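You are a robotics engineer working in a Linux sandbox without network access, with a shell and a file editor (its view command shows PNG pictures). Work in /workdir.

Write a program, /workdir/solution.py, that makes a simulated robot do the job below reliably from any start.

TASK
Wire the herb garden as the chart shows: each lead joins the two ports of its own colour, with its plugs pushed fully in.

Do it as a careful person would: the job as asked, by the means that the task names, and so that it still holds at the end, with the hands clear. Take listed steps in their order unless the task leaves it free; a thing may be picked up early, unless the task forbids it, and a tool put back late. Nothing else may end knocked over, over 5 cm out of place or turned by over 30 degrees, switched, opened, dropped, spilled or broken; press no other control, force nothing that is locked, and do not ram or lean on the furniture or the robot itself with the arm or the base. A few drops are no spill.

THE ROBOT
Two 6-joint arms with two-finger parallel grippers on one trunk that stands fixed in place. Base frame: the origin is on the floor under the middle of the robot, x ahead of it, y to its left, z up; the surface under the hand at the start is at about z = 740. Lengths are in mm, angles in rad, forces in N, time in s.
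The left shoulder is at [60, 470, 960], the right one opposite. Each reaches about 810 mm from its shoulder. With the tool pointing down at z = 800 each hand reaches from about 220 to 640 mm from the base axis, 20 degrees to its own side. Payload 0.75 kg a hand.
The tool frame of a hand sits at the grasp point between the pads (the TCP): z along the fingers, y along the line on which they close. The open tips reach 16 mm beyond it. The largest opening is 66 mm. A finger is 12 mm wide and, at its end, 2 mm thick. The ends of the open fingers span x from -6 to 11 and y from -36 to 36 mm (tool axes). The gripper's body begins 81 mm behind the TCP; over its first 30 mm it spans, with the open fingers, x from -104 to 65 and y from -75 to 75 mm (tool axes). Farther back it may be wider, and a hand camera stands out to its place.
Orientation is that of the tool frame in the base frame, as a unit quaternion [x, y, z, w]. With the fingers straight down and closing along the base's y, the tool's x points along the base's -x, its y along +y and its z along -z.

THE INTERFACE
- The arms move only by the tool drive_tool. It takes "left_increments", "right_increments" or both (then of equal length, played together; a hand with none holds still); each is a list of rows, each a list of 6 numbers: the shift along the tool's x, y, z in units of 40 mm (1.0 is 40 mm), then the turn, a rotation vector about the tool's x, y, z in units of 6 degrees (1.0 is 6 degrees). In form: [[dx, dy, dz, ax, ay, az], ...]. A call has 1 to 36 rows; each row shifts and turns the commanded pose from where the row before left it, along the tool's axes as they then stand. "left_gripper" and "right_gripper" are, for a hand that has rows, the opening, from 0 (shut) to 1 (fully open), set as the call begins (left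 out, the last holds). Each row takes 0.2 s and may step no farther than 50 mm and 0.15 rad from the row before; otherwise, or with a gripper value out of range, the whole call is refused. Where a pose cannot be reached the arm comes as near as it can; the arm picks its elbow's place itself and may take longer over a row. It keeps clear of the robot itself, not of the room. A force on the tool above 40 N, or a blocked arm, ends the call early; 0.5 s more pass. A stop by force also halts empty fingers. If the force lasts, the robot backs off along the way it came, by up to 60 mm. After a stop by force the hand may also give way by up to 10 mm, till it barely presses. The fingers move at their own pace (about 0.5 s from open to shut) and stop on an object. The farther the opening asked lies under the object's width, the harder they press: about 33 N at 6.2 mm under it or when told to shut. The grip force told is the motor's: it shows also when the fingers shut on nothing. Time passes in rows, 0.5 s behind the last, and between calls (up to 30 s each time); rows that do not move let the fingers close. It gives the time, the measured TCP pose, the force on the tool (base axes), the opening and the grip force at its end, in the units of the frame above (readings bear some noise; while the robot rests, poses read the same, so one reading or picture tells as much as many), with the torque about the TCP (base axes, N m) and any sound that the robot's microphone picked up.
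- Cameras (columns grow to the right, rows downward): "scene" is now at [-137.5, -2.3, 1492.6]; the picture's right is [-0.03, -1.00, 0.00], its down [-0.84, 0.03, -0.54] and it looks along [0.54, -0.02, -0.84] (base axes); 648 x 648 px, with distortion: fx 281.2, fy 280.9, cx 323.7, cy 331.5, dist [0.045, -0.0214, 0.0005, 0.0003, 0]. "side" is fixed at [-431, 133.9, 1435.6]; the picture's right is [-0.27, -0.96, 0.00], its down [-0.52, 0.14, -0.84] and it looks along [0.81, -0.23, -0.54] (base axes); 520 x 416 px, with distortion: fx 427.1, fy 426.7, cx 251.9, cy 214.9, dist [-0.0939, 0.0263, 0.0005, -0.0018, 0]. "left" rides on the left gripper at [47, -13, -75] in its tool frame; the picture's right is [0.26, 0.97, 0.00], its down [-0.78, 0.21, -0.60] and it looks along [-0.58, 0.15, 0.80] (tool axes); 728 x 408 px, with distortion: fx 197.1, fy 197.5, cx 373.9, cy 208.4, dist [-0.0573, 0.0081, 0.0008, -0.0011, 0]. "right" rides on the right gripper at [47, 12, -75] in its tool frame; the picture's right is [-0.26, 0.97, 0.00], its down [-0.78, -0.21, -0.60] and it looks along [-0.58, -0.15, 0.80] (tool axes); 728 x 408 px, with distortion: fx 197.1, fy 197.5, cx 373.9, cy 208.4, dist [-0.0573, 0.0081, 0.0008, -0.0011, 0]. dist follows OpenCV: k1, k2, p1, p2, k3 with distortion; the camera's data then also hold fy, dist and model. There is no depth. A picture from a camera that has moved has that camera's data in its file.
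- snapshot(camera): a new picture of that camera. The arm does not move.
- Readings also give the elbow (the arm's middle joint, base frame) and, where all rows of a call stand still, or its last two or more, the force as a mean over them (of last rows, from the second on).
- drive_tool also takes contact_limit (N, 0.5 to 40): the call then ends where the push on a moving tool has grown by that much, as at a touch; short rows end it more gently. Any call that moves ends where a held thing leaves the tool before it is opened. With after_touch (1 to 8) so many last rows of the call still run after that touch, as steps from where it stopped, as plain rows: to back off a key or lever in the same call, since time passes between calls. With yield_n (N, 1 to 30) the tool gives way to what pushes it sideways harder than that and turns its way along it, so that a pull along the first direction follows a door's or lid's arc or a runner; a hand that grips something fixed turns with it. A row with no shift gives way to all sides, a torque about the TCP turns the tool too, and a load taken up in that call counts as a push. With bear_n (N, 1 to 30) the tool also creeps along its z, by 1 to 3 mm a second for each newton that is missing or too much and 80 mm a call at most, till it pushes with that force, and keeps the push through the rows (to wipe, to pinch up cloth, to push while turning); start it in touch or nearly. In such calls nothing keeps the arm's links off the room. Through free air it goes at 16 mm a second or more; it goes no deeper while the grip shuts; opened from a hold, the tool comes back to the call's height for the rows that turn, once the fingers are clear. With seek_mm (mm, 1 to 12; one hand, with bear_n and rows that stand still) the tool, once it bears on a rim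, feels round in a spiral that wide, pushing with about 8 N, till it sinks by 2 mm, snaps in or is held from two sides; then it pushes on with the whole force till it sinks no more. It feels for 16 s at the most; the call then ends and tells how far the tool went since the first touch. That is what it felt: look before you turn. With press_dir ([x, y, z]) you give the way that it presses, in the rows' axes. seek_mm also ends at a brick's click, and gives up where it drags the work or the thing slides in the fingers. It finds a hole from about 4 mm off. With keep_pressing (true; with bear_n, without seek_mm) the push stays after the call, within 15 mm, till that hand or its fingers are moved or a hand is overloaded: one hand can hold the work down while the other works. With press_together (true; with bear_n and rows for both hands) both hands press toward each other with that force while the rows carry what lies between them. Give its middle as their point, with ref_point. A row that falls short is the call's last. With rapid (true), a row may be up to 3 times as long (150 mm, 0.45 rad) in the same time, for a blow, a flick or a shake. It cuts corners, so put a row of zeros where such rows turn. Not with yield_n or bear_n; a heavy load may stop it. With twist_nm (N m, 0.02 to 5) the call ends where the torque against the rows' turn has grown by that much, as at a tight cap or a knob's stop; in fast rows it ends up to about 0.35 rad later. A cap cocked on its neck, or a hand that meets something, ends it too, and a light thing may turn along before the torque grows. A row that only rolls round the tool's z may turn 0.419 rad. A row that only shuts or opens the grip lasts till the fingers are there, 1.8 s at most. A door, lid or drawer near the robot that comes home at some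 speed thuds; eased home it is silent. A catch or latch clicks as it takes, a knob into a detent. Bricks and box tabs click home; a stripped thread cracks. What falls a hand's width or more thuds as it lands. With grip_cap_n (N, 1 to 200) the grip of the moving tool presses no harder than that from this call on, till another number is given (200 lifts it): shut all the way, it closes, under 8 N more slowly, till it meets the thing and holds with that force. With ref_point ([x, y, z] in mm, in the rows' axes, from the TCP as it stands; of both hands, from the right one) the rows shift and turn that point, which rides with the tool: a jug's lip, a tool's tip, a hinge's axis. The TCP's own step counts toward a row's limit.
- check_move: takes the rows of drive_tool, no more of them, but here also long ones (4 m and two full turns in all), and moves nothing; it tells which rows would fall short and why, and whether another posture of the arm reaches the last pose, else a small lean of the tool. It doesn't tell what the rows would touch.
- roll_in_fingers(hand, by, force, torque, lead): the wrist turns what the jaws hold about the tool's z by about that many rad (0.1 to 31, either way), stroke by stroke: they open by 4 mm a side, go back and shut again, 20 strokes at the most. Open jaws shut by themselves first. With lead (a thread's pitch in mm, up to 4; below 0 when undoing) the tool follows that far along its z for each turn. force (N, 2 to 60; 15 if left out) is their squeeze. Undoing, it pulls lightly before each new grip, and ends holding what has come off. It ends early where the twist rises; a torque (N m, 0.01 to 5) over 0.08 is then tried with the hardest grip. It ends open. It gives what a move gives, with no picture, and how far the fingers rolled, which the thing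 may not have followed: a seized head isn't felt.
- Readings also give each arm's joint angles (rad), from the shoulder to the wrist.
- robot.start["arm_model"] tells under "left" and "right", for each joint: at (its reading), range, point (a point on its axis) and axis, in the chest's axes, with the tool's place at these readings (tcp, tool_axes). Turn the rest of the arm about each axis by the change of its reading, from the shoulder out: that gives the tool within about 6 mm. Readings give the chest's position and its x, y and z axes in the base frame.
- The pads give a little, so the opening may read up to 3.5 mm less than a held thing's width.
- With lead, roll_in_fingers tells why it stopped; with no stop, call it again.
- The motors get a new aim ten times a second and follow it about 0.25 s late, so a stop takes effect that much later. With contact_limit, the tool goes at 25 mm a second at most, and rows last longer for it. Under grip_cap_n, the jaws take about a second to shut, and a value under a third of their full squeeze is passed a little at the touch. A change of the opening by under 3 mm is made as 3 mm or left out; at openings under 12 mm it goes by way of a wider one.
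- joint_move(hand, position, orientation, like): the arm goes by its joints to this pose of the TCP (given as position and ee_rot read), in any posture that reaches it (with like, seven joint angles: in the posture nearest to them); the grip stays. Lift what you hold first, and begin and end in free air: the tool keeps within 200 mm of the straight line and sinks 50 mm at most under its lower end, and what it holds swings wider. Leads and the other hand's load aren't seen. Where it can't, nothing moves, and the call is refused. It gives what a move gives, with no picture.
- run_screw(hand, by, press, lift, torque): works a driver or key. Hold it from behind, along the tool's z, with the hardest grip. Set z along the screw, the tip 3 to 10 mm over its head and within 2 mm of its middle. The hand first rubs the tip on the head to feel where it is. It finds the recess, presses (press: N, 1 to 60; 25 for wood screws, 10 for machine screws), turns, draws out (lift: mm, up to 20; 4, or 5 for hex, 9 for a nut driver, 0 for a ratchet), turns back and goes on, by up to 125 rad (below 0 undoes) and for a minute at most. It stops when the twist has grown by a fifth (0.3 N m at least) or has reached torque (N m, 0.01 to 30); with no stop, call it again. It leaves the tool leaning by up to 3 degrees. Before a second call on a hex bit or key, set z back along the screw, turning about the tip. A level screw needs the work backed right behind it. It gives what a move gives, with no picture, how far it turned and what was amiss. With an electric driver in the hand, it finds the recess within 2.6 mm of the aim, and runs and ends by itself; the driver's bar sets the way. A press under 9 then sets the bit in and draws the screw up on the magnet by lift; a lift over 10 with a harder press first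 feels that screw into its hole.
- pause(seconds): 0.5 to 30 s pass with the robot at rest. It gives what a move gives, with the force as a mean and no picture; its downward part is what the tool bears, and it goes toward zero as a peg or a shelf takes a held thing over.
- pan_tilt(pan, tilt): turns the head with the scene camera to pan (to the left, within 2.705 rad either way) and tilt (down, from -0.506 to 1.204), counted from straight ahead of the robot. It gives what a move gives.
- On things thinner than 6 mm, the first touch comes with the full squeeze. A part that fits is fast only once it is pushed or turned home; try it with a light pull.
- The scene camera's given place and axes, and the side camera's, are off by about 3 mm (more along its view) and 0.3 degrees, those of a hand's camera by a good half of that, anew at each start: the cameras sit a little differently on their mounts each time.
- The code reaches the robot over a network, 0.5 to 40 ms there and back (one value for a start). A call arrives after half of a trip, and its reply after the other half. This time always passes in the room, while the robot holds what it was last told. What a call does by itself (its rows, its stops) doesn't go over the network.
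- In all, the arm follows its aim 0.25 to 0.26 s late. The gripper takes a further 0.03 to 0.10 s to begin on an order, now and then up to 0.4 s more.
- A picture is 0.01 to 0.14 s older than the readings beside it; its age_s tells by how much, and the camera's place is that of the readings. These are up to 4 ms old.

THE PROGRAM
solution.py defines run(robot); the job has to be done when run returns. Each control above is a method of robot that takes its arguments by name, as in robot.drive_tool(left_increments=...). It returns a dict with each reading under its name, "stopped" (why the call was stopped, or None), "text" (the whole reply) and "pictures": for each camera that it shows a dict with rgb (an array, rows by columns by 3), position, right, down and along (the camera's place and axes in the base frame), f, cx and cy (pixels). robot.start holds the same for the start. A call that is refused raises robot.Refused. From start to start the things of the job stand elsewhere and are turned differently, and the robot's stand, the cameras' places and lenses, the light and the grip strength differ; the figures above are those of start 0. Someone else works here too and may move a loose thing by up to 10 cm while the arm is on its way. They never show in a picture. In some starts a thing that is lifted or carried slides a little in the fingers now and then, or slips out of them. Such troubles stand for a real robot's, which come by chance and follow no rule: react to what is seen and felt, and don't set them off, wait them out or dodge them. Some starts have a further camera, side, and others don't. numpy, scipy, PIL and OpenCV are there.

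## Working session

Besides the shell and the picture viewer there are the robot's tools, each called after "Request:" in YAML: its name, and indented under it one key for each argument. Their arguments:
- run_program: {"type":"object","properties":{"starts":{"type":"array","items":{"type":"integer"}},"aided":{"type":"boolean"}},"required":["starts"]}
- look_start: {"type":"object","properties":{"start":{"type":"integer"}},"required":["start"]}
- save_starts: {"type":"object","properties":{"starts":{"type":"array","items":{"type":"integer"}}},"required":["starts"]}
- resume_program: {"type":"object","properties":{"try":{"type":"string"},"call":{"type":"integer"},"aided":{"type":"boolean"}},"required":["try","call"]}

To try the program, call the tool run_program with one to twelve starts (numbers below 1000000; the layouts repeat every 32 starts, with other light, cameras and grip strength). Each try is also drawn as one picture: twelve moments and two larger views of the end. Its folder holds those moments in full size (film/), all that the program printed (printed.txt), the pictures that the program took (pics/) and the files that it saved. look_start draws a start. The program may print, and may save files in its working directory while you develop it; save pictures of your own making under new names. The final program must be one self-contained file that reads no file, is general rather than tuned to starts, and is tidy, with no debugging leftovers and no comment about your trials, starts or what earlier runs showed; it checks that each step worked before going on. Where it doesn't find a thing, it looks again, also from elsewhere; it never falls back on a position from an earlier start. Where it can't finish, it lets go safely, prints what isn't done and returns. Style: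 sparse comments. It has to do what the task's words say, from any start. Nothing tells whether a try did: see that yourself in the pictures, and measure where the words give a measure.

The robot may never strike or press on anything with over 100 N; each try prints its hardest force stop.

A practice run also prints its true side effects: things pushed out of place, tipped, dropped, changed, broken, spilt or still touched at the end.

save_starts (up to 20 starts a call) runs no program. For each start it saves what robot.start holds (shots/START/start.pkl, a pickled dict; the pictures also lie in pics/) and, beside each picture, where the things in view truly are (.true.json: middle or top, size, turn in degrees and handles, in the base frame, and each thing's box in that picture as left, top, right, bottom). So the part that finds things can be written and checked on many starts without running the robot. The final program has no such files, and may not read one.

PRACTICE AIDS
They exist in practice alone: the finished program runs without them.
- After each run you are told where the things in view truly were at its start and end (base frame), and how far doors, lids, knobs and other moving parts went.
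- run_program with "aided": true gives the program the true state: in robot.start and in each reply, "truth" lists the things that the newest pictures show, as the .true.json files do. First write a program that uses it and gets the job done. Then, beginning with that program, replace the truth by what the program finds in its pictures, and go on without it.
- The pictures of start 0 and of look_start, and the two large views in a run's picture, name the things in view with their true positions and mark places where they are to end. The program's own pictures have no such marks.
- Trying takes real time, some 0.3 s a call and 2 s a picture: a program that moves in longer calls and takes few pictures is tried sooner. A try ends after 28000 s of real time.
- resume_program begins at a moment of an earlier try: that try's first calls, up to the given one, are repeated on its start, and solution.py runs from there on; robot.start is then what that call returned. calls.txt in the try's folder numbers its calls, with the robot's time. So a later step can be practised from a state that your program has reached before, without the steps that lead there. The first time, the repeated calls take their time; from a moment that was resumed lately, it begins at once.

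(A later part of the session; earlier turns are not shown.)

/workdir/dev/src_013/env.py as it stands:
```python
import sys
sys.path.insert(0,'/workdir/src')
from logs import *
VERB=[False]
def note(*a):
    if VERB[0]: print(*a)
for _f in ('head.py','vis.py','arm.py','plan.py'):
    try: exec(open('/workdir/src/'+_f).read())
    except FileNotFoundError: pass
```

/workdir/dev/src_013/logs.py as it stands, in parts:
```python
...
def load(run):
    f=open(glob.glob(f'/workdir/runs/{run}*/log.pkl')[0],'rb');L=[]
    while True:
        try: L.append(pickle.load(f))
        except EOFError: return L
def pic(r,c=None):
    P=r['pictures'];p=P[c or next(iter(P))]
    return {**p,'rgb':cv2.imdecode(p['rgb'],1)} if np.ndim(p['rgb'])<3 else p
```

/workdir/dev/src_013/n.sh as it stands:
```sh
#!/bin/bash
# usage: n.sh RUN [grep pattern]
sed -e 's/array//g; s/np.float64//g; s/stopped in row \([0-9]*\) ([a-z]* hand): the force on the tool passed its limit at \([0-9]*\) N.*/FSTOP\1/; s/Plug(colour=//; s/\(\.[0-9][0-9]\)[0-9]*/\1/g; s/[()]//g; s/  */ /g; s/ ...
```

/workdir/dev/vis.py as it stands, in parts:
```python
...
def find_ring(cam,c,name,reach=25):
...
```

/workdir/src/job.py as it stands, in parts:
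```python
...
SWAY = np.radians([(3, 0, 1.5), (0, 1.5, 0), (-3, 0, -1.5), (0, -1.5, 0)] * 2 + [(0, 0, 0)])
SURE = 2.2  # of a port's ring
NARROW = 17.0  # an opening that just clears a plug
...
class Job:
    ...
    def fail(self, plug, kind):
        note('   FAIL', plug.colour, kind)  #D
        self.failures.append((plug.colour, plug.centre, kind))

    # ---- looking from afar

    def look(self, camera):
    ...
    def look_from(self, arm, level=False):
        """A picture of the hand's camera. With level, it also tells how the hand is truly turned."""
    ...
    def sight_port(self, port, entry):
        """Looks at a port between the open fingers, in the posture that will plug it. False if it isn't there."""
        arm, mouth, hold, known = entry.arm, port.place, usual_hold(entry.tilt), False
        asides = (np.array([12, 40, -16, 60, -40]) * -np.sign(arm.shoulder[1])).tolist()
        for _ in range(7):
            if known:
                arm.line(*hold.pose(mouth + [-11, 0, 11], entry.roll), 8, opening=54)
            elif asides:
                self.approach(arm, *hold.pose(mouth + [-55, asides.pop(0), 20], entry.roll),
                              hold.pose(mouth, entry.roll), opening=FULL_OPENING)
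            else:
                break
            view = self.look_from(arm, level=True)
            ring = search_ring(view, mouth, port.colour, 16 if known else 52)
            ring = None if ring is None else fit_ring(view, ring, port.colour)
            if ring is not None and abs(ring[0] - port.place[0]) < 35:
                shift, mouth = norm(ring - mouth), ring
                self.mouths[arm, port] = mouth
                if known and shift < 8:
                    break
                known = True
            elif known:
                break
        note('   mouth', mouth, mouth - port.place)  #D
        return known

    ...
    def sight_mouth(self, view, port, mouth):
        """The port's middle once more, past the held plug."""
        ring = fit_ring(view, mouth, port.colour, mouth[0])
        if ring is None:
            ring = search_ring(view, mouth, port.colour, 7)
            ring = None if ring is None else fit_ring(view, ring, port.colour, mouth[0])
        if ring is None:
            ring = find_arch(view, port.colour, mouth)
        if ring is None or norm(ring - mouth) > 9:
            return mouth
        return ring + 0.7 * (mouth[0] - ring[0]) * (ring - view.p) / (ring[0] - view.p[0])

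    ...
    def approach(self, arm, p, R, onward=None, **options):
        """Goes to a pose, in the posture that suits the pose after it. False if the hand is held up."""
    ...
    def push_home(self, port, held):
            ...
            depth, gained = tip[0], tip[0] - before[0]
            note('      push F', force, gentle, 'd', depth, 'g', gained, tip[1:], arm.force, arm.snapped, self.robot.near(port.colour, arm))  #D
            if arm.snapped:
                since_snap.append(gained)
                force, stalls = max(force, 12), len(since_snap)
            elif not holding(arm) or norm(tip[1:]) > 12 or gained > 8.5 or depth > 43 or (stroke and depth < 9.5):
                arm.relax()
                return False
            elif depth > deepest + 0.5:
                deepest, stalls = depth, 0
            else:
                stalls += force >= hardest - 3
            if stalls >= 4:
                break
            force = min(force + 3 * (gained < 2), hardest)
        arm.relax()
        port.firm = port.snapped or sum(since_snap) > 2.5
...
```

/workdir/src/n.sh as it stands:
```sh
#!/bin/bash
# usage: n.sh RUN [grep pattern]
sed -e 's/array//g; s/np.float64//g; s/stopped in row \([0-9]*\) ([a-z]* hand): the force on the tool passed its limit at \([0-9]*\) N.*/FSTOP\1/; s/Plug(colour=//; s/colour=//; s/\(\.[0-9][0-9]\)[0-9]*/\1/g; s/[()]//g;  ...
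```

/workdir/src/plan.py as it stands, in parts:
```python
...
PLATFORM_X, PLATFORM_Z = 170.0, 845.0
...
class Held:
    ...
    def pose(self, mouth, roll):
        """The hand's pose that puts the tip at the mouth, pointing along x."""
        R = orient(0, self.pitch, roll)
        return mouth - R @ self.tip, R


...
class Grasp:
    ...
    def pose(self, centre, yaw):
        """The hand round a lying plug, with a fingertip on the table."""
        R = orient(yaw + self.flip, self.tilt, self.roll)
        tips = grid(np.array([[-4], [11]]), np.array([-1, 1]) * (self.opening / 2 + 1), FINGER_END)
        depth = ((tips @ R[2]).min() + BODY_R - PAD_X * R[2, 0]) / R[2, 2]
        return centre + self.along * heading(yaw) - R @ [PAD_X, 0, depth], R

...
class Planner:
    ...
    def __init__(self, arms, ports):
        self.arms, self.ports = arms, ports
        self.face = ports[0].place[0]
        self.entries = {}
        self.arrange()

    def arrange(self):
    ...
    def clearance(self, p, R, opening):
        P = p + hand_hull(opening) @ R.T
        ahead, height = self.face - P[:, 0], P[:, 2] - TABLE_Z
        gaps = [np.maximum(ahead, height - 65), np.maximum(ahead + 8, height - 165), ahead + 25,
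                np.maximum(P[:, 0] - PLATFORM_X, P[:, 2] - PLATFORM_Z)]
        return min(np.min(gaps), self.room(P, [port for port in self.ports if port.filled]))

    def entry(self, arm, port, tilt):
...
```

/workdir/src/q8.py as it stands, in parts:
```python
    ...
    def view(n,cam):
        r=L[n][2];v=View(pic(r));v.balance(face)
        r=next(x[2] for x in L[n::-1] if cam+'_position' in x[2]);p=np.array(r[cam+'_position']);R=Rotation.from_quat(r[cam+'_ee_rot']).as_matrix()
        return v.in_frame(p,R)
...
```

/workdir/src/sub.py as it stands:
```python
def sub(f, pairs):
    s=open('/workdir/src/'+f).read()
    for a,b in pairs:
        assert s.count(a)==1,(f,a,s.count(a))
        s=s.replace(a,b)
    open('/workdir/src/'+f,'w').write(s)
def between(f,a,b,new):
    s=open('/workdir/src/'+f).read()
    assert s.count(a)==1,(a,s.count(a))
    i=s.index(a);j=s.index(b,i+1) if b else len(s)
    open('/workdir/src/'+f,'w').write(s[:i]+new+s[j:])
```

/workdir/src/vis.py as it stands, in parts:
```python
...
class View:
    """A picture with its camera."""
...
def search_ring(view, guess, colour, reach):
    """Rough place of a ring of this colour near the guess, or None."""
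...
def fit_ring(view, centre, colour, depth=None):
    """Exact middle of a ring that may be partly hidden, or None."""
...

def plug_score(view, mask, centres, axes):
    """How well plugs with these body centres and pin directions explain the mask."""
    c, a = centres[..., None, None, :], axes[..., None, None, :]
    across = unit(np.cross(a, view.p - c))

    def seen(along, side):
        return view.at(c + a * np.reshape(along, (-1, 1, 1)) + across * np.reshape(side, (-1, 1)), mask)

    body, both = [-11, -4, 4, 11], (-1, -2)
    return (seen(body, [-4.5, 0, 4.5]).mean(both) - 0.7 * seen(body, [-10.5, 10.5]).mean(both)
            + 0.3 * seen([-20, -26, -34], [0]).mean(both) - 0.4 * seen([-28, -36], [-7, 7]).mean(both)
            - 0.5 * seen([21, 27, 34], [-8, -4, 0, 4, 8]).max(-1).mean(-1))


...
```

```bash
cd /workdir/src; cat > e1.py <<'E'
from sub import *
sub('vis.py',[('''def plug_score(view, mask, centres, axes):''','''def find_ring(view, guess, colour, reach, depth=None):
    """Exact middle of a ring near the guess, or None. Blur makes it seem nearer to the rough search."""
    rough = search_ring(view, guess, colour, reach)
    for farther in () if rough is None else (1, 1.14, 1.07, 1.22, 0.93):
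        ring = fit_ring(view, view.p + farther * (rough - view.p), colour, depth)
        if ring is not None:
            return ring
    return None


def plug_score(view, mask, centres, axes):''')])
sub('job.py',[('''        asides = (np.array([12, 40, -16, 60, -40]) * -np.sign(arm.shoulder[1])).tolist()
        for _ in range(7):''','''        lookouts = list(np.array(LOOKOUTS) * [1, -np.sign(arm.shoulder[1]), 1])
        for _ in range(len(LOOKOUTS) + 2):'''),
('''            elif asides:
                self.approach(arm, *hold.pose(mouth + [-55, asides.pop(0), 20], entry.roll),
''','''            elif lookouts:
                self.approach(arm, *hold.pose(mouth + lookouts.pop(0), entry.roll),
'''),
('''            view = self.look_from(arm, level=True)
            ring = search_ring(view, mouth, port.colour, 16 if known else 52)
            ring = None if ring is None else fit_ring(view, ring, port.colour)
''','''            ring = find_ring(self.look_from(arm, level=True), mouth, port.colour, 16 if known else 52)
'''),
('''            ring = search_ring(view, mouth, port.colour, 7)
            ring = None if ring is None else fit_ring(view, ring, port.colour, mouth[0])
''','''            ring = find_ring(view, mouth, port.colour, 7, mouth[0])
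'''),
('''SURE = 2.2''','''LOOKOUTS = ((-55, 12, 20), (-55, 40, 20), (-28, 8, 16), (-55, -16, 20), (-28, 30, 16), (-55, 60, 20), (-45, -40, 20))
SURE = 2.2'''),
('''        self.failures.append((plug.colour, plug.centre, kind))
''','''        self.failures.append((plug.colour, plug.centre, kind))
        if kind in ('cramped', 'missed') and plug.centre[0] < PLATFORM_X + 110:
            self.planner.berth = min(self.planner.berth + 8, 24)
'''),
('''            elif depth > deepest + 0.5:''','''            elif depth > deepest + 0.5 and not port.snapped:'''),
])
sub('plan.py',[('''        self.entries = {}
        self.arrange()''','''        self.entries = {}
        self.berth = 8.0  # given to the robot's own platform
        self.arrange()'''),
('''np.maximum(P[:, 0] - PLATFORM_X, P[:, 2] - PLATFORM_Z)]''','''np.maximum(P[:, 0] - PLATFORM_X, P[:, 2] - PLATFORM_Z) - self.berth]''')])
E
python3 e1.py; sh mk; cat > q22.py <<'E'
from env import *
import pickle
np.set_printoptions(precision=1,suppress=True)
C=pickle.load(open('/workdir/dev/ports.pkl','rb'))
import time
E=[]
for c in C:
    pics=c['pics'][:5] if not c['off'].any() else c['pics'][:1]
    for n,p in pics:
        v=View(pic({'pictures':{'a':p}}))
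        f=find_ring(v,c['place'],c['colour'],52)
        if f is None: print('none',c['run'],c['colour'],n)
        elif c['off'].any(): E.append(f-c['mouth'])
print(np.percentile(E,[0,2,50,98,100],axis=0))
E
python3 q22.py
```

```text
[[-10.6 -14.1  -8.3]
 [ -7.9  -9.7  -5.7]
 [  1.2  -1.3   0. ]
 [  4.6   8.    3.5]
 [  5.5   9.1   6.3]]
```

Request:
run_program:
  starts: [231,224,236,237,238,239,240,241,242,243,244,245]
  aided: true

```text
start 231: the program ran to its end; ended at 1439 s after 1117 calls; force stops 0; side effects: none; picture: runs/027_start231/film.png
truly, at the start (base frame, mm): red lead middle [452.0, -63.0, 743.0]; red plug middle [453.0, 238.0, 747.0], turned 0.0 degrees; red plug middle [448.0, -364.0, 747.0], turned 179.0 degrees; yellow lead middle [405.0, -191.0, 744.0]; yellow plug middle [421.0, 20.0, 747.0], turned 171.0 degrees; yellow plug middle [408.0, -404.0, 747.0], turned 2.0 degrees; green lead middle [388.0, -80.0, 744.0]; green plug middle [403.0, 119.0, 747.0], turned 173.0 degrees; green plug middle [375.0, -280.0, 747.0], turned -4.0 degrees; blue lead middle [335.0, -175.0, 743.0]; blue plug middle [344.0, 110.0, 747.0], turned -7.0 degrees; blue plug middle [346.0, -462.0, 747.0], turned 180.0 degrees; orange lead middle [357.0, -50.0, 743.0]; orange plug middle [346.0, 266.0, 747.0], turned 2.0 degrees; orange plug middle [360.0, -364.0, 747.0], turned 177.0 degrees
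truly, at the end (base frame, mm): red lead middle [375.0, 28.0, 759.0]; red plug middle [501.0, 200.0, 782.0], turned 90.0 degrees; red plug middle [501.0, -108.0, 782.0], turned 90.0 degrees; yellow lead middle [394.0, 16.0, 763.0]; yellow plug middle [501.0, 65.0, 782.0], turned -90.0 degrees; yellow plug middle [501.0, -66.0, 782.0], turned -90.0 degrees; green lead middle [393.0, -292.0, 766.0]; green plug middle [501.0, -234.0, 782.0], turned -88.0 degrees; green plug middle [501.0, -340.0, 782.0], turned -90.0 degrees; blue lead middle [363.0, -296.0, 758.0]; blue plug middle [501.0, -150.0, 782.0], turned -88.0 degrees; blue plug middle [501.0, -430.0, 782.0], turned 93.0 degrees; orange lead middle [355.0, -354.0, 757.0]; orange plug middle [501.0, -192.0, 782.0], turned 90.0 degrees; orange plug middle [501.0, -530.0, 782.0], turned 90.0 degrees

start 224: the program ran to its end; ended at 1121 s after 832 calls; force stops 0; side effects: none; picture: runs/027_start224/film.png
truly, at the start (base frame, mm): red lead middle [387.0, -70.0, 743.0]; red plug middle [376.0, 230.0, 747.0], turned 1.0 degrees; red plug middle [385.0, -369.0, 747.0], turned 175.0 degrees; yellow lead middle [341.0, -231.0, 745.0]; yellow plug middle [426.0, -44.0, 747.0], turned 142.0 degrees; yellow plug middle [332.0, -440.0, 747.0], turned 7.0 degrees; green lead middle [332.0, -101.0, 745.0]; green plug middle [339.0, 96.0, 747.0], turned 10.0 degrees; green plug middle [311.0, -297.0, 747.0], turned -178.0 degrees; blue lead middle [329.0, -175.0, 743.0]; blue plug middle [286.0, 108.0, 747.0], turned 8.0 degrees; blue plug middle [377.0, -458.0, 747.0], turned -172.0 degrees; orange lead middle [250.0, -66.0, 743.0]; orange plug middle [253.0, 250.0, 747.0], turned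 0.0 degrees; orange plug middle [245.0, -382.0, 747.0], turned 179.0 degrees
truly, at the end (base frame, mm): red lead middle [308.0, 46.0, 757.0]; red plug middle [451.0, 200.0, 782.0], turned -89.0 degrees; red plug middle [451.0, -108.0, 782.0], turned 92.0 degrees; yellow lead middle [339.0, 2.0, 761.0]; yellow plug middle [451.0, 65.0, 782.0], turned -90.0 degrees; yellow plug middle [451.0, -66.0, 782.0], turned -93.0 degrees; green lead middle [344.0, -290.0, 762.0]; green plug middle [451.0, -234.0, 782.0], turned 89.0 degrees; green plug middle [451.0, -340.0, 782.0], turned -91.0 degrees; blue lead middle [319.0, -308.0, 758.0]; blue plug middle [451.0, -150.0, 782.0], turned 89.0 degrees; blue plug middle [451.0, -430.0, 782.0], turned 91.0 degrees; orange lead middle [303.0, -359.0, 757.0]; orange plug middle [451.0, -192.0, 782.0], turned 89.0 degrees; orange plug middle [451.0, -530.0, 782.0], turned -90.0 degrees

start 236: the program ran to its end; ended at 1144 s after 855 calls; force stops 4, the hardest at 40 N; side effects: none; picture: runs/027_start236/film.png
truly, at the start (base frame, mm): red lead middle [486.0, -17.0, 743.0]; red plug middle [451.0, 282.0, 747.0], turned 7.0 degrees; red plug middle [520.0, -316.0, 747.0], turned -174.0 degrees; yellow lead middle [423.0, -115.0, 744.0]; yellow plug middle [446.0, 96.0, 747.0], turned -5.0 degrees; yellow plug middle [401.0, -326.0, 747.0], turned 176.0 degrees; green lead middle [416.0, 66.0, 744.0]; green plug middle [411.0, 266.0, 747.0], turned 180.0 degrees; green plug middle [420.0, -134.0, 747.0], turned 4.0 degrees; blue lead middle [425.0, -257.0, 744.0]; blue plug middle [389.0, 27.0, 747.0], turned 2.0 degrees; blue plug middle [465.0, -541.0, 747.0], turned -172.0 degrees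; orange lead middle [336.0, -31.0, 743.0]; orange plug middle [326.0, 285.0, 747.0], turned 2.0 degrees; orange plug middle [344.0, -347.0, 747.0], turned -179.0 degrees
truly, at the end (base frame, mm): red lead middle [408.0, 146.0, 757.0]; red plug middle [551.0, 300.0, 782.0], turned -83.0 degrees; red plug middle [551.0, -8.0, 782.0], turned 91.0 degrees; yellow lead middle [439.0, 100.0, 761.0]; yellow plug middle [551.0, 165.0, 782.0], turned -90.0 degrees; yellow plug middle [551.0, 34.0, 782.0], turned 91.0 degrees; green lead middle [444.0, -189.0, 762.0]; green plug middle [551.0, -134.0, 782.0], turned 89.0 degrees; green plug middle [551.0, -240.0, 782.0], turned 93.0 degrees; blue lead middle [420.0, -210.0, 758.0]; blue plug middle [551.0, -50.0, 782.0], turned 89.0 degrees; blue plug middle [551.0, -330.0, 782.0], turned -95.0 degrees; orange lead middle [403.0, -258.0, 756.0]; orange plug middle [551.0, -92.0, 782.0], turned 89.0 degrees; orange plug middle [551.0, -430.0, 782.0], turned 94.0 degrees

start 237: the program ran to its end; ended at 1103 s after 778 calls; force stops 3, the hardest at 40 N; side effects: none; picture: runs/027_start237/film.png
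truly, at the start (base frame, mm): red lead middle [418.0, 38.0, 743.0]; red plug middle [400.0, 339.0, 747.0], turned 1.0 degrees; red plug middle [436.0, -262.0, 747.0], turned -177.0 degrees; yellow lead middle [388.0, -105.0, 744.0]; yellow plug middle [387.0, 108.0, 747.0], turned 1.0 degrees; yellow plug middle [389.0, -317.0, 747.0], turned 180.0 degrees; green lead middle [452.0, 45.0, 744.0]; green plug middle [469.0, 243.0, 747.0], turned 167.0 degrees; green plug middle [470.0, -153.0, 747.0], turned 9.0 degrees; blue lead middle [319.0, -179.0, 743.0]; blue plug middle [313.0, 108.0, 747.0], turned 1.0 degrees; blue plug middle [323.0, -466.0, 747.0], turned -180.0 degrees; orange lead middle [348.0, -89.0, 743.0]; orange plug middle [339.0, 226.0, 747.0], turned 2.0 degrees; orange plug middle [356.0, -405.0, 747.0], turned -179.0 degrees
truly, at the end (base frame, mm): red lead middle [358.0, 146.0, 757.0]; red plug middle [501.0, 300.0, 782.0], turned -82.0 degrees; red plug middle [501.0, -8.0, 782.0], turned 91.0 degrees; yellow lead middle [389.0, 100.0, 762.0]; yellow plug middle [501.0, 165.0, 782.0], turned 91.0 degrees; yellow plug middle [501.0, 34.0, 782.0], turned 91.0 degrees; green lead middle [393.0, -189.0, 764.0]; green plug middle [501.0, -134.0, 782.0], turned 89.0 degrees; green plug middle [501.0, -240.0, 782.0], turned -92.0 degrees; blue lead middle [362.0, -189.0, 759.0]; blue plug middle [501.0, -50.0, 782.0], turned 90.0 degrees; blue plug middle [501.0, -330.0, 782.0], turned 92.0 degrees; orange lead middle [355.0, -273.0, 756.0]; orange plug middle [501.0, -92.0, 782.0], turned 89.0 degrees; orange plug middle [501.0, -430.0, 782.0], turned 90.0 degrees

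start 238: the program ran to its end; ended at 1200 s after 852 calls; force stops 6, the hardest at 52 N; side effects: none; picture: runs/027_start238/film.png
truly, at the start (base frame, mm): red lead middle [354.0, -3.0, 744.0]; red plug middle [361.0, 298.0, 747.0], turned 177.0 degrees; red plug middle [346.0, -304.0, 747.0], turned -2.0 degrees; yellow lead middle [443.0, -52.0, 744.0]; yellow plug middle [437.0, 160.0, 747.0], turned 3.0 degrees; yellow plug middle [435.0, -264.0, 747.0], turned 176.0 degrees; green lead middle [465.0, 95.0, 744.0]; green plug middle [470.0, 294.0, 747.0], turned 178.0 degrees; green plug middle [459.0, -105.0, 747.0], turned -3.0 degrees; blue lead middle [348.0, -218.0, 743.0]; blue plug middle [328.0, 66.0, 747.0], turned -7.0 degrees; blue plug middle [386.0, -503.0, 747.0], turned -176.0 degrees; orange lead middle [352.0, 108.0, 744.0]; orange plug middle [318.0, 422.0, 747.0], turned -175.0 degrees; orange plug middle [384.0, -206.0, 747.0], turned 1.0 degrees
truly, at the end (base frame, mm): red lead middle [358.0, 146.0, 757.0]; red plug middle [501.0, 300.0, 782.0], turned -90.0 degrees; red plug middle [501.0, -8.0, 782.0], turned 92.0 degrees; yellow lead middle [389.0, 101.0, 762.0]; yellow plug middle [501.0, 165.0, 782.0], turned 90.0 degrees; yellow plug middle [501.0, 34.0, 782.0], turned 90.0 degrees; green lead middle [394.0, -189.0, 762.0]; green plug middle [501.0, -134.0, 782.0], turned 89.0 degrees; green plug middle [501.0, -240.0, 782.0], turned -92.0 degrees; blue lead middle [367.0, -206.0, 757.0]; blue plug middle [501.0, -50.0, 782.0], turned 89.0 degrees; blue plug middle [501.0, -330.0, 782.0], turned 93.0 degrees; orange lead middle [352.0, -260.0, 757.0]; orange plug middle [501.0, -92.0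, 782.0], turned 84.0 degrees; orange plug middle [500.0, -430.0, 782.0], turned -90.0 degrees

start 239: the program ran to its end; ended at 1068 s after 786 calls; force stops 2, the hardest at 40 N; side effects: none; picture: runs/027_start239/film.png
truly, at the start (base frame, mm): red lead middle [488.0, -83.0, 743.0]; red plug middle [449.0, 216.0, 747.0], turned 8.0 degrees; red plug middle [525.0, -381.0, 747.0], turned -173.0 degrees; yellow lead middle [454.0, -124.0, 744.0]; yellow plug middle [455.0, 89.0, 747.0], turned 0.0 degrees; yellow plug middle [453.0, -336.0, 747.0], turned 179.0 degrees; green lead middle [516.0, -40.0, 744.0]; green plug middle [510.0, 160.0, 747.0], turned -179.0 degrees; green plug middle [523.0, -240.0, 747.0], turned 2.0 degrees; blue lead middle [372.0, -262.0, 743.0]; blue plug middle [385.0, 24.0, 747.0], turned -2.0 degrees; blue plug middle [357.0, -549.0, 747.0], turned 177.0 degrees; orange lead middle [329.0, 24.0, 743.0]; orange plug middle [338.0, 339.0, 747.0], turned -1.0 degrees; orange plug middle [318.0, -292.0, 747.0], turned 178.0 degrees
truly, at the end (base frame, mm): red lead middle [409.0, 108.0, 758.0]; red plug middle [551.0, 250.0, 782.0], turned -89.0 degrees; red plug middle [551.0, -58.0, 782.0], turned -90.0 degrees; yellow lead middle [438.0, 50.0, 764.0]; yellow plug middle [551.0, 115.0, 782.0], turned -89.0 degrees; yellow plug middle [551.0, -16.0, 782.0], turned 91.0 degrees; green lead middle [443.0, -239.0, 765.0]; green plug middle [551.0, -184.0, 782.0], turned 89.0 degrees; green plug middle [551.0, -290.0, 782.0], turned 92.0 degrees; blue lead middle [412.0, -239.0, 759.0]; blue plug middle [551.0, -100.0, 782.0], turned 89.0 degrees; blue plug middle [551.0, -380.0, 782.0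], turned 91.0 degrees; orange lead middle [405.0, -320.0, 756.0]; orange plug middle [551.0, -142.0, 782.0], turned 44.0 degrees; orange plug middle [551.0, -480.0, 782.0], turned -90.0 degrees

start 240: the program ran to its end; ended at 1183 s after 875 calls; force stops 0; side effects: none; picture: runs/027_start240/film.png
truly, at the start (base frame, mm): red lead middle [435.0, -51.0, 743.0]; red plug middle [439.0, 250.0, 747.0], turned 0.0 degrees; red plug middle [429.0, -352.0, 747.0], turned 179.0 degrees; yellow lead middle [470.0, -66.0, 744.0]; yellow plug middle [470.0, 147.0, 747.0], turned 0.0 degrees; yellow plug middle [469.0, -278.0, 747.0], turned 179.0 degrees; green lead middle [369.0, 71.0, 744.0]; green plug middle [388.0, 270.0, 747.0], turned 174.0 degrees; green plug middle [350.0, -128.0, 747.0], turned -5.0 degrees; blue lead middle [339.0, -95.0, 743.0]; blue plug middle [353.0, 191.0, 747.0], turned -6.0 degrees; blue plug middle [332.0, -382.0, 747.0], turned 177.0 degrees; orange lead middle [321.0, 83.0, 743.0]; orange plug middle [352.0, 398.0, 747.0], turned -6.0 degrees; orange plug middle [289.0, -232.0, 747.0], turned 174.0 degrees
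truly, at the end (base frame, mm): red lead middle [358.0, 151.0, 757.0]; red plug middle [501.0, 300.0, 782.0], turned -84.0 degrees; red plug middle [501.0, -8.0, 782.0], turned 91.0 degrees; yellow lead middle [389.0, 101.0, 762.0]; yellow plug middle [501.0, 165.0, 782.0], turned 90.0 degrees; yellow plug middle [501.0, 34.0, 782.0], turned 91.0 degrees; green lead middle [394.0, -190.0, 762.0]; green plug middle [501.0, -134.0, 782.0], turned 89.0 degrees; green plug middle [501.0, -240.0, 782.0], turned -92.0 degrees; blue lead middle [363.0, -193.0, 757.0]; blue plug middle [501.0, -50.0, 782.0], turned 89.0 degrees; blue plug middle [501.0, -330.0, 782.0], turned -91.0 degrees; orange lead middle [353.0, -257.0, 757.0]; orange plug middle [501.0, -92.0, 782.0], turned 89.0 degrees; orange plug middle [501.0, -430.0, 782.0], turned 113.0 degrees

start 241: the program ran to its end; ended at 1075 s after 783 calls; force stops 5, the hardest at 40 N; side effects: none; picture: runs/027_start241/film.png
truly, at the start (base frame, mm): red lead middle [465.0, -13.0, 744.0]; red plug middle [446.0, 281.0, 747.0], turned -7.0 degrees; red plug middle [455.0, -305.0, 747.0], turned 167.0 degrees; yellow lead middle [450.0, -79.0, 744.0]; yellow plug middle [467.0, 133.0, 747.0], turned 1.0 degrees; yellow plug middle [429.0, -290.0, 747.0], turned 178.0 degrees; green lead middle [338.0, 57.0, 744.0]; green plug middle [334.0, 246.0, 747.0], turned 10.0 degrees; green plug middle [229.0, -80.0, 746.0], turned 124.0 degrees; blue lead middle [354.0, -169.0, 744.0]; blue plug middle [328.0, 114.0, 747.0], turned -4.0 degrees; blue plug middle [375.0, -453.0, 747.0], turned -176.0 degrees; orange lead middle [296.0, -114.0, 743.0]; orange plug middle [269.0, 201.0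, 747.0], turned 5.0 degrees; orange plug middle [322.0, -429.0, 747.0], turned -176.0 degrees
truly, at the end (base frame, mm): red lead middle [361.0, 161.0, 757.0]; red plug middle [501.0, 300.0, 782.0], turned 90.0 degrees; red plug middle [501.0, -8.0, 782.0], turned 90.0 degrees; yellow lead middle [389.0, 101.0, 762.0]; yellow plug middle [501.0, 165.0, 782.0], turned -90.0 degrees; yellow plug middle [501.0, 34.0, 782.0], turned 91.0 degrees; green lead middle [394.0, -193.0, 761.0]; green plug middle [501.0, -134.0, 782.0], turned -88.0 degrees; green plug middle [501.0, -240.0, 782.0], turned -92.0 degrees; blue lead middle [365.0, -204.0, 759.0]; blue plug middle [501.0, -50.0, 782.0], turned -90.0 degrees; blue plug middle [501.0, -330.0, 782.0], turned -88.0 degrees; orange lead middle [353.0, -258.0, 756.0]; orange plug middle [501.0, -92.0, 782.0], turned 89.0 degrees; orange plug middle [501.0, -430.0, 782.0], turned 90.0 degrees

start 242: the program ran to its end; ended at 1150 s after 847 calls; force stops 1, the hardest at 40 N; side effects: none; picture: runs/027_start242/film.png
truly, at the start (base frame, mm): red lead middle [466.0, -30.0, 743.0]; red plug middle [464.0, 271.0, 747.0], turned 1.0 degrees; red plug middle [466.0, -331.0, 747.0], turned 180.0 degrees; yellow lead middle [375.0, -155.0, 748.0]; yellow plug middle [289.0, 30.0, 747.0], turned -133.0 degrees; yellow plug middle [391.0, -364.0, 747.0], turned 0.0 degrees; green lead middle [378.0, 49.0, 744.0]; green plug middle [389.0, 249.0, 747.0], turned 174.0 degrees; green plug middle [370.0, -150.0, 747.0], turned 1.0 degrees; blue lead middle [347.0, -184.0, 745.0]; blue plug middle [380.0, 98.0, 747.0], turned -19.0 degrees; blue plug middle [359.0, -470.0, 747.0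], turned -176.0 degrees; orange lead middle [358.0, -116.0, 743.0]; orange plug middle [297.0, 193.0, 747.0], turned 14.0 degrees; orange plug middle [425.0, -424.0, 747.0], turned -172.0 degrees
truly, at the end (base frame, mm): red lead middle [358.0, 145.0, 757.0]; red plug middle [501.0, 300.0, 782.0], turned -89.0 degrees; red plug middle [501.0, -8.0, 782.0], turned 90.0 degrees; yellow lead middle [389.0, 101.0, 762.0]; yellow plug middle [501.0, 165.0, 782.0], turned 90.0 degrees; yellow plug middle [501.0, 34.0, 782.0], turned 91.0 degrees; green lead middle [394.0, -190.0, 762.0]; green plug middle [501.0, -134.0, 782.0], turned 89.0 degrees; green plug middle [501.0, -240.0, 782.0], turned 91.0 degrees; blue lead middle [367.0, -211.0, 758.0]; blue plug middle [501.0, -50.0, 782.0], turned 89.0 degrees; blue plug middle [501.0, -330.0, 782.0], turned 91.0 degrees; orange lead middle [363.0, -241.0, 756.0]; orange plug middle [501.0, -92.0, 782.0], turned 83.0 degrees; orange plug middle [501.0, -430.0, 782.0], turned 91.0 degrees

start 243: the program ran to its end; ended at 1168 s after 837 calls; force stops 0; side effects: none; picture: runs/027_start243/film.png
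truly, at the start (base frame, mm): red lead middle [455.0, -50.0, 743.0]; red plug middle [444.0, 251.0, 747.0], turned 3.0 degrees; red plug middle [465.0, -350.0, 747.0], turned -179.0 degrees; yellow lead middle [401.0, -73.0, 744.0]; yellow plug middle [359.0, 133.0, 753.0], turned 123.0 degrees; yellow plug middle [410.0, -285.0, 747.0], turned 179.0 degrees; green lead middle [346.0, -16.0, 744.0]; green plug middle [354.0, 184.0, 747.0], turned -3.0 degrees; green plug middle [334.0, -216.0, 747.0], turned 176.0 degrees; blue lead middle [323.0, -111.0, 743.0]; blue plug middle [322.0, 176.0, 747.0], turned 1.0 degrees; blue plug middle [323.0, -398.0, 747.0], turned 179.0 degrees; orange lead middle [397.0, 72.0, 743.0]; orange plug middle [419.0, 387.0, 747.0], turned -4.0 degrees; orange plug middle [373.0, -243.0, 747.0], turned 175.0 degrees
truly, at the end (base frame, mm): red lead middle [358.0, 147.0, 757.0]; red plug middle [501.0, 300.0, 782.0], turned -90.0 degrees; red plug middle [501.0, -8.0, 782.0], turned -91.0 degrees; yellow lead middle [389.0, 101.0, 761.0]; yellow plug middle [501.0, 165.0, 782.0], turned -90.0 degrees; yellow plug middle [501.0, 34.0, 782.0], turned 91.0 degrees; green lead middle [393.0, -189.0, 764.0]; green plug middle [501.0, -134.0, 782.0], turned 89.0 degrees; green plug middle [501.0, -240.0, 782.0], turned 91.0 degrees; blue lead middle [362.0, -190.0, 758.0]; blue plug middle [501.0, -50.0, 782.0], turned 88.0 degrees; blue plug middle [501.0, -330.0, 782.0], turned -94.0 degrees; orange lead middle [357.0, -276.0, 755.0]; orange plug middle [501.0, -92.0, 782.0], turned 89.0 degrees; orange plug middle [501.0, -430.0, 782.0], turned 90.0 degrees

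start 244: the program ran to its end; ended at 1184 s after 877 calls; force stops 5, the hardest at 40 N; side effects: none; picture: runs/027_start244/film.png
truly, at the start (base frame, mm): red lead middle [496.0, 43.0, 743.0]; red plug middle [479.0, 344.0, 747.0], turned 4.0 degrees; red plug middle [512.0, -257.0, 747.0], turned -177.0 degrees; yellow lead middle [478.0, -91.0, 744.0]; yellow plug middle [506.0, 120.0, 747.0], turned -16.0 degrees; yellow plug middle [450.0, -301.0, 747.0], turned 170.0 degrees; green lead middle [377.0, -21.0, 753.0]; green plug middle [414.0, 172.0, 747.0], turned 163.0 degrees; green plug middle [405.0, -214.0, 747.0], turned 10.0 degrees; blue lead middle [392.0, -190.0, 743.0]; blue plug middle [371.0, 96.0, 747.0], turned 5.0 degrees; blue plug middle [412.0, -477.0, 747.0], turned -176.0 degrees; orange lead middle [435.0, -19.0, 744.0]; orange plug middle [436.0, 296.0, 747.0], turned 177.0 degrees; orange plug middle [464.0, -332.0, 747.0], turned -25.0 degrees
truly, at the end (base frame, mm): red lead middle [409.0, 111.0, 758.0]; red plug middle [551.0, 250.0, 782.0], turned 90.0 degrees; red plug middle [551.0, -58.0, 782.0], turned 90.0 degrees; yellow lead middle [438.0, 50.0, 763.0]; yellow plug middle [551.0, 115.0, 782.0], turned -90.0 degrees; yellow plug middle [551.0, -16.0, 782.0], turned 90.0 degrees; green lead middle [442.0, -236.0, 768.0]; green plug middle [551.0, -184.0, 782.0], turned 90.0 degrees; green plug middle [551.0, -290.0, 782.0], turned 90.0 degrees; blue lead middle [412.0, -240.0, 759.0]; blue plug middle [551.0, -100.0, 782.0], turned 89.0 degrees; blue plug middle [551.0, -380.0, 782.0], turned 90.0 degrees; orange lead middle [405.0, -324.0, 756.0]; orange plug middle [551.0, -142.0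, 782.0], turned -81.0 degrees; orange plug middle [551.0, -480.0, 782.0], turned -90.0 degrees

start 245: the program ran to its end; ended at 1313 s after 997 calls; force stops 10, the hardest at 44 N; side effects: none; picture: runs/027_start245/film.png
truly, at the start (base frame, mm): red lead middle [505.0, -10.0, 743.0]; red plug middle [512.0, 291.0, 747.0], turned -1.0 degrees; red plug middle [494.0, -311.0, 747.0], turned 178.0 degrees; yellow lead middle [436.0, -143.0, 744.0]; yellow plug middle [432.0, 70.0, 747.0], turned 1.0 degrees; yellow plug middle [438.0, -355.0, 747.0], turned -180.0 degrees; green lead middle [405.0, 27.0, 744.0]; green plug middle [408.0, 227.0, 747.0], turned 179.0 degrees; green plug middle [404.0, -173.0, 747.0], turned 0.0 degrees; blue lead middle [483.0, -213.0, 744.0]; blue plug middle [534.0, 70.0, 747.0], turned -13.0 degrees; blue plug middle [449.0, -497.0, 747.0], turned 174.0 degrees; orange lead middle [347.0, -209.0, 743.0]; orange plug middle [348.0, 107.0, 747.0], turned 0.0 degrees; orange plug middle [344.0, -525.0, 747.0], turned 179.0 degrees
truly, at the end (base frame, mm): red lead middle [409.0, 108.0, 758.0]; red plug middle [551.0, 250.0, 782.0], turned -90.0 degrees; red plug middle [551.0, -58.0, 782.0], turned -90.0 degrees; yellow lead middle [438.0, 49.0, 765.0]; yellow plug middle [551.0, 115.0, 782.0], turned 84.0 degrees; yellow plug middle [551.0, -16.0, 782.0], turned 91.0 degrees; green lead middle [444.0, -240.0, 762.0]; green plug middle [551.0, -184.0, 782.0], turned 89.0 degrees; green plug middle [551.0, -290.0, 782.0], turned 92.0 degrees; blue lead middle [406.0, -250.0, 755.0]; blue plug middle [551.0, -100.0, 782.0], turned 89.0 degrees; blue plug middle [530.0, -381.0, 780.0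], turned 115.0 degrees; orange lead middle [403.0, -309.0, 757.0]; orange plug middle [551.0, -142.0, 782.0], turned 89.0 degrees; orange plug middle [551.0, -480.0, 782.0], turned 90.0 degrees
Not done: the blue port at y = -376 has no plug pushed home.
```

```bash
cd /workdir/src; W=160 ./n.sh 027_start245 'PLUG|MOVE|DRAW|FAIL|SEARCH|TROUBLE|VISIT|RESULT|CALIB|REFUSED' | tail -40
```

```text
DRAW 'red' [511. 287.5 747. ] 90 left [0. -18. 0.] [456. 494. 747.] t 92.10
DRAW 'blue' [455. -483. 747.] 265 right [15. 0. 0.] [456. -666. 747.] t 137.10
DRAW 'red' [449.5 424.5 747. ] 90 left [15. 0. 0.] [450. 494. 747.] t 177.40
DRAW 'yellow' [433. 65. 747.] 90 left [0. 0. 0.] [372. 412. 747.] t 217.30
DRAW 'green' [404.5 -157.5 747. ] 270 right [15. 0. 0.] [402. -576. 747.] t 258.80
DRAW 'yellow' [377. 231. 747.] 90 left [15. 0. 0.] [378. 412. 747.] t 302.00
MOVE 'red' [467. -79.5 747. ] 274 right [0. 0. 0.] None t 342.10
PLUG 'blue' [487. -122. 747.] 85 right [37. 0. 12.] [556. -96. 782.] t 386.30
 RESULT blue 1.95 False [549, -100, 782, 88, 90] t 484.40
 RESULT blue 0.30 True [551, -100, 782, 88, 91] t 505.90
PLUG 'yellow' [395. 16.5 747. ] 274 left [37. 0. -24.] [556. -12. 782.] t 513.70
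 RESULT yellow 0.63 True [551, -16, 782, 92, 90] t 589.40
PLUG 'green' [399. -196.5 747. ] 94 right [30. 0. 0.] [556. -178. 782.] t 598.20
 RESULT green 0.27 True [551, -184, 782, 89, 90] t 688.00
PLUG 'red' [418.5 -81.5 747. ] 310 right [37. 0. 18.] [556. -52. 782.] t 695.00
 RESULT red 0.95 True [551, -58, 782, 89, 90] t 760.40
PLUG 'orange' [351. -108. 747.] 94 right [30. 0. 6.] [556. -136. 782.] t 768.00
 RESULT orange 0.43 True [551, -142, 782, 88, 90] t 841.90
PLUG 'green' [385. -474. 747.] 270 right [30. 0. 0.] [556. -286. 782.] t 848.90
 RESULT green 0.22 True [551, -290, 782, 92, 90] t 917.20
PLUG 'yellow' [377. 311.5 747. ] 100 left [30. 0. -6.] [556. 122. 782.] t 923.90
 RESULT yellow 1.32 True [551, 115, 782, 83, 90] t 995.30
PLUG 'blue' [441. -563. 747.] 289 right [30. 0. -12.] [556. -376. 782.] t 1002.70
 FAIL blue no entry
VISIT blue [556. -376. 782.] False
 RESULT blue 22.58 False [530, -381, 780, 131, 95] t 1061.90
 RESULT blue 22.81 False [530, -381, 780, 124, 94] t 1071.60
 RESULT blue 22.97 False [530, -381, 780, 122, 94] t 1080.60
VISIT blue [556. -376. 782.] True
 RESULT blue 21.97 False [530, -381, 780, 122, 94] t 1093.40
 RESULT blue 22.62 False [530, -381, 780, 104, 94] t 1105.80
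 RESULT blue 23.27 False [530, -381, 780, 107, 94] t 1115.30
VISIT blue [556. -376. 782.] True
 RESULT blue 22.36 False [530, -381, 780, 107, 94] t 1128.20
 RESULT blue 22.78 False [530, -381, 780, 109, 94] t 1137.20
 RESULT blue 22.82 False [530, -381, 780, 115, 94] t 1146.30
PLUG 'red' [441. 453.5 747. ] 79 left [30. 0. 0.] [556. 254. 782.] t 1152.90
 RESULT red 1.41 True [551, 250, 782, 90, 90] t 1225.60
PLUG 'orange' [367. -648. 747.] 270 right [30. 0. -18.] [556. -474. 782.] t 1232.30
 RESULT orange -0.45 True [551, -480, 782, 90, 90] t 1305.70
```

```bash
cd /workdir/src; for s in 231 224 236 237 238 239 240 241 242 243 244; do echo "== $s"; W=110 ./n.sh 027_start$s 'MOVE|FAIL|SEARCH|TROUBLE|VISIT|RESULT.*False|REFUSED'; done
```

```text
== 231
 FAIL green tangled
 FAIL green tangled
 FAIL green tangled
 FAIL orange unseen
MOVE 'orange' [457.5 -194.5 747. ] 119 right [-15. -10. 0.] None t 677.30
MOVE 'yellow' [375. -35.5 747. ] 270 left [15. 0. 0.] None t 749.40
== 224
== 236
== 237
== 238
 FAIL red no entry
VISIT red [509. -6. 782.] False
 RESULT red 22.44 False [480, -7, 780, 103, 95] t 515.10
 RESULT red 15.92 False [484, -8, 781, 95, 91] t 529.10
 RESULT blue 4.02 False [497, -330, 782, 82, 90] t 990.50
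== 239
MOVE 'red' [473. -94. 747.] 274 right [0. 0. 0.] None t 329.40
== 240
== 241
== 242
== 243
 FAIL red no entry
VISIT red [504. -12. 782.] False
 RESULT red 12.41 False [488, -8, 781, 81, 91] t 392.10
== 244
MOVE 'red' [505. -71.5 747. ] 274 right [0. 18. 0.] None t 256.10
 RESULT green 5.59 False [545, -184, 782, 90, 90] t 403.30
```

```bash
cd /workdir/src; W=175 ./n.sh 027_start245 | awk '/t 1002.70/,/t 1093.40/' | grep -vE 'track|down |lying|skew|  ring|arch' | head -90
```

```text
PLUG 'blue' [441. -563. 747.] 289 right [30. 0. -12.] [556. -376. 782.] t 1002.70
 pic 761 right
 ring [563. -375.8 785.8] 72
 pic 763 right
 ring [558.9 -376.4 785.4] 72
 mouth [558.9 -376.4 785.4] [2.9 -0.4 3.4]
 pic 767 right
 pic 769 right
 pic 771 right
 fingers blocked 0.00 at 0 nudge None covered 0.00 dip 0.98
 touch [-0. -0.2 -0.2] [0. 0.5 -4.5]
 shut 12.50 [-1. -3.7 19.1]
 pic 783 right
 leads 0
 pic 784 right
 held fit 1.00 [-1.7, -4.6, 17.9], [-0.9, 0. , 0.5], 0.31
 held [-1.7, -4.6, 17.7], 29.5 12.50 [425, -580, 808, 173, 89] [-1. -3.7 19.1] 30.00
 aim -26 [-0.3 0.6 -0.3] [0. 0. 0.] [-9.4 -3.6 4.7] [490, -379, 784, 78, 87]
 aim -12 [-0.3 -0.9 0.1] [0. -0.4 0.2] [-11. -4.1 3.4] [504, -380, 783, 77, 87]
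 pic 789 right
 held fit 0.93 [-0.5, -3.8, 16.1], [-0.9, 0. , 0.5], 0.37
 held [-0.5, -3.8, 16.2], 31.7 12.50 [505, -380, 783, 77, 87] [-1.7 -4.6 17.7] 29.75
 ring [558.7 -375.9 786. ] 37
 aim -3 [-0.5 -0. 0.7] [0. 0.2 0.2] [-9.9 -3.5 6.2] [514, -379, 784, 82, 88]
 aim 8 [-0.8 -0.8 -0. ] [0. 0.2 -0.3] [-11.6 -5.3 4. ] [525, -379, 783, 82, 88]
 push F 6.00 21.57 d 11.13 g 3.94 [0.1 3.3] [-1.6 1.3 -8.5] False [529, -380, 783, 84, 89]
 CUT right stopped in row 5 right hand: the held thing left the tool; the commanded pose is now the measured one []
 push F 6.00 21.57 d 16.80 g 5.67 [1.7 9.2] [2. 1.3 -0.9] False [530, -381, 780, 162, 94]
 pic 798 right
 held fit 0.43 None
 held None 0.00 [] [-1.1 -4.2 16.9] 30.75
 FAIL blue no entry
 pic 803 scene
VISIT blue [556. -376. 782.] False
 pic 807 right
 seated 22.5, 0, 0 0.76 [522.3, -378.2, 782.1], [1., 0., 0.], 0.87
 RESULT blue 22.58 False [530, -381, 780, 131, 95] t 1061.90
 again 0.00 [0.5 -0.3 3.7]
 pic 815 right
 seated 22.5, 0, 0 0.77 [522.3, -377.8, 783.7], [1., 0., 0.], 0.81
 RESULT blue 22.81 False [530, -381, 780, 124, 94] t 1071.60
 again 0.00 [1.4 0.6 2.1]
 pic 823 right
 seated 22.5, 0, 0 0.80 [522.1, -377.8, 783.7], [1., 0., 0.], 0.82
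 RESULT blue 22.97 False [530, -381, 780, 122, 94] t 1080.60
 pic 828 scene
VISIT blue [556. -376. 782.] True
 pic 832 right
 seated 22.5, 0, 0 0.78 [522.5, -377.7, 782.6], [1., 0., 0.], 0.85
 RESULT blue 21.97 False [530, -381, 780, 122, 94] t 1093.40
```

```bash
cd /workdir/src; W=150 ./n.sh 027_start238 'PLUG|push F|CUT|FAIL|VISIT|RESULT|again|aim|  held .None|  held .\[' | grep -B16 -A22 'FAIL red no entry'; echo ------; W=150 ./n.sh 027_start243 'PLUG|push F|CUT|FAIL|VISIT|RESULT|again|aim' | grep -B12 -A6 'FAIL red no entry'
```

```text
 push F 6.00 22.66 d 22.01 g 0.91 [-1.4 0.2] [-11.5 -3.9 6.4] False [491, -134, 782, 85, 91]
 push F 9.00 22.66 d 22.95 g 0.94 [-1.7 1.7] [-4.1 1.8 -7.4] False [492, -134, 782, 91, 90]
 push F 12.00 22.66 d 25.64 g 2.69 [-1.5 0.4] [-16.6 -5.5 7.4] False [494, -134, 782, 86, 91]
 push F 12.00 22.66 d 29.78 g 4.14 [-1.8 0.5] [-15.8 -3. 6.5] False [498, -134, 782, 86, 91]
 push F 12.00 22.66 d 33.34 g 3.56 [-1.8 0.5] [-19.3 -4.3 8.2] True [501, -134, 782, 87, 91]
 push F 12.00 22.66 d 34.26 g 0.92 [-1.9 0. ] [-21.6 -6. 10.5] True [501, -134, 782, 86, 91]
 push F 15.00 22.66 d 34.63 g 0.37 [-1.8 0. ] [-24.1 -6.8 11.4] True [501, -134, 782, 87, 91]
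 push F 18.00 22.66 d 35.64 g 1.00 [-2.2 -0.3] [-26.2 -6.1 10.6] True [501, -134, 782, 87, 91]
 RESULT green 0.53 True [501, -134, 782, 87, 91] t 437.70
PLUG 'red' [355.5 -30.5 747. ] 274 left [37. 0. -18.] [509. -6. 782.] t 445.60
 aim -26 [-1.1 -0.1 -0.7] [0. 0. 0.] [-8.4 14.3 5.5] [441, -8, 785, 89, 89]
 aim -12 [-0.8 0.9 0.2] [0. 0.1 0.4] [-8.5 14.4 5.3] [455, -7, 784, 89, 88]
 aim -3 [-0.1 -0.6 -0.2] [0. -0.4 0.3] [-9.4 15.1 3. ] [464, -8, 784, 86, 87]
 aim 8 [-0.2 -0.4 -0.5] [0. -0.1 0.4] [-10.4 15.9 3.8] [475, -8, 783, 86, 87]
 CUT left stopped in row 5 left hand: the held thing left the tool; the commanded pose is now the measured one []
 push F 6.00 20.72 d 18.50 g 10.70 [2.7 1.4] [-2.3 4.1 -1.8] False [480, -8, 780, 97, 93]
 FAIL red no entry
VISIT red [509. -6. 782.] False
 RESULT red 22.44 False [480, -7, 780, 103, 95] t 515.10
 again 12.20 [2.2 -0.1 -0. ]
 CUT left stopped in row 9 left hand: the held thing left the tool; the commanded pose is now the measured one []
 push F 6.00 20.72 d 20.87 g 13.32 [4.4 13.2] [-1.7 3.1 -1.6] False [484, -8, 781, 95, 91]
 RESULT red 15.92 False [484, -8, 781, 95, 91] t 529.10
 again 12.50 [-0. -1.2 -0.2]
 push F 6.00 20.72 d 18.99 g 4.91 [3.2 2. ] [-9.4 11.4 -10.1] False [489, -8, 783, 83, 88]
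 push F 6.00 20.72 d 20.45 g 1.46 [2.9 2. ] [-7. 6.9 -10.3] False [491, -8, 783, 83, 89]
 push F 9.00 20.72 d 23.43 g 2.97 [3.5 2.6] [-10.3 8.9 -11.1] False [493, -8, 782, 84, 89]
 push F 9.00 20.72 d 27.12 g 3.70 [3.5 2.2] [-11.1 7.6 -11.6] False [497, -8, 782, 86, 89]
 push F 9.00 20.72 d 30.78 g 3.66 [3. 2.4] [-17.8 17.6 6.2] True [500, -8, 782, 92, 90]
 push F 12 20.72 d 33.81 g 3.03 [2.5 1.7] [-23.8 18.9 7.7] True [501, -8, 782, 91, 90]
 push F 12 20.72 d 36.08 g 2.27 [2.5 0.5] [-25.4 21. 7.5] True [501, -8, 782, 91, 90]
 push F 12 20.72 d 37.48 g 1.40 [2.2 0. ] [-28.3 24.2 9.3] True [501, -8, 782, 92, 90]
 RESULT red 0.63 True [501, -8, 782, 93, 90] t 557.80
PLUG 'orange' [338.5 -43.5 747. ] 100 right [30. 0. 6.] [509. -88. 782.] t 566.70
 aim -26 [0.7 -0.6 -0.8] [0. 0. 0.] [-8.2 -10.8 3.9] [445, -92, 785, 24, 87]
 aim -12 [-0.1 -0.3 -0.8] [0. 0.3 0.5] [-9.1 -10.6 2.9] [457, -91, 783, 21, 87]
 aim -3 [-0.6 -1.3 -0.4] [0. 0.5 1. ] [-8.3 -10.6 3.1] [465, -92, 783, 26, 87]
 aim 8 [-3.7 -0.5 -0. ] [0. 1.3 1.2] [-16.3 -14.2 8.1] [473, -91, 783, 26, 87]
 push F 6.00 22.02 d 12.22 g 7.94 [-1.9 2.6] [4.6 10.8 -9.3] False [480, -93, 784, 163, 86]
------
 aim -12 [-0. -0.6 0.7] [0. 0.9 0.4] [-8.6 12.3 5.6] [457, -8, 783, 87, 89]
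 aim -3 [0.5 0.1 1.1] [0. 1.3 -0.1] [-8.8 13.3 5.3] [467, -8, 783, 86, 89]
 aim 8 [-4.1 -1.7 -1.7] [0. 1.2 -0.7] [-12.3 16.1 5.8] [473, -9, 781, 96, 92]
 push F 6.00 21.51 d 13.00 g 9.14 [0.7 2.6] [-11.2 12.3 -6.7] False [482, -8, 784, 77, 87]
 aim -26 [-0.5 -0.1 -0.5] [0. 1.2 -0.7] [-9.1 11.9 5.3] [444, -7, 782, 102, 91]
 aim -12 [-0.1 1. -1.4] [0. 1.2 -0.4] [-9.5 13.6 3.6] [458, -6, 779, 98, 91]
 aim -3 [-0.3 0.2 -1. ] [0. 0.7 0.4] [-10.5 13.8 3.8] [464, -7, 784, 93, 90]
 aim 8 [-1.7 -0.7 -1.7] [0. 0.6 1.1] [-12.3 15.4 2.6] [473, -8, 783, 86, 90]
 push F 6.00 20.35 d 14.41 g 8.12 [1.3 -0.4] [-9.8 12.6 0.1] False [481, -7, 783, 75, 88]
 push F 6.00 20.35 d 17.81 g 3.39 [0.7 -0.3] [-15. 14.9 3.4] False [484, -7, 783, 79, 88]
 CUT left stopped in row 7 left hand: the held thing left the tool; the commanded pose is now the measured one []
 push F 6.00 20.35 d 27.49 g 9.68 [1.7 11.6] [5.6 -6.9 -0.9] False [488, -8, 781, 81, 91]
 FAIL red no entry
VISIT red [504. -12. 782.] False
 RESULT red 12.41 False [488, -8, 781, 81, 91] t 392.10
 again 12.70 [0.3 0.1 -1.9]
 push F 6.00 20.35 d 20.39 g 2.80 [1.9 2.9] [-6.4 2. -8.6] False [490, -8, 783, 100, 89]
 push F 6.00 20.35 d 21.53 g 1.14 [1.4 2.8] [-12.1 12.4 -8.7] False [491, -8, 783, 99, 89]
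 push F 9.00 20.35 d 24.59 g 3.05 [2.1 2.9] [-13.5 12.1 -9.4] False [494, -8, 782, 97, 89]
```

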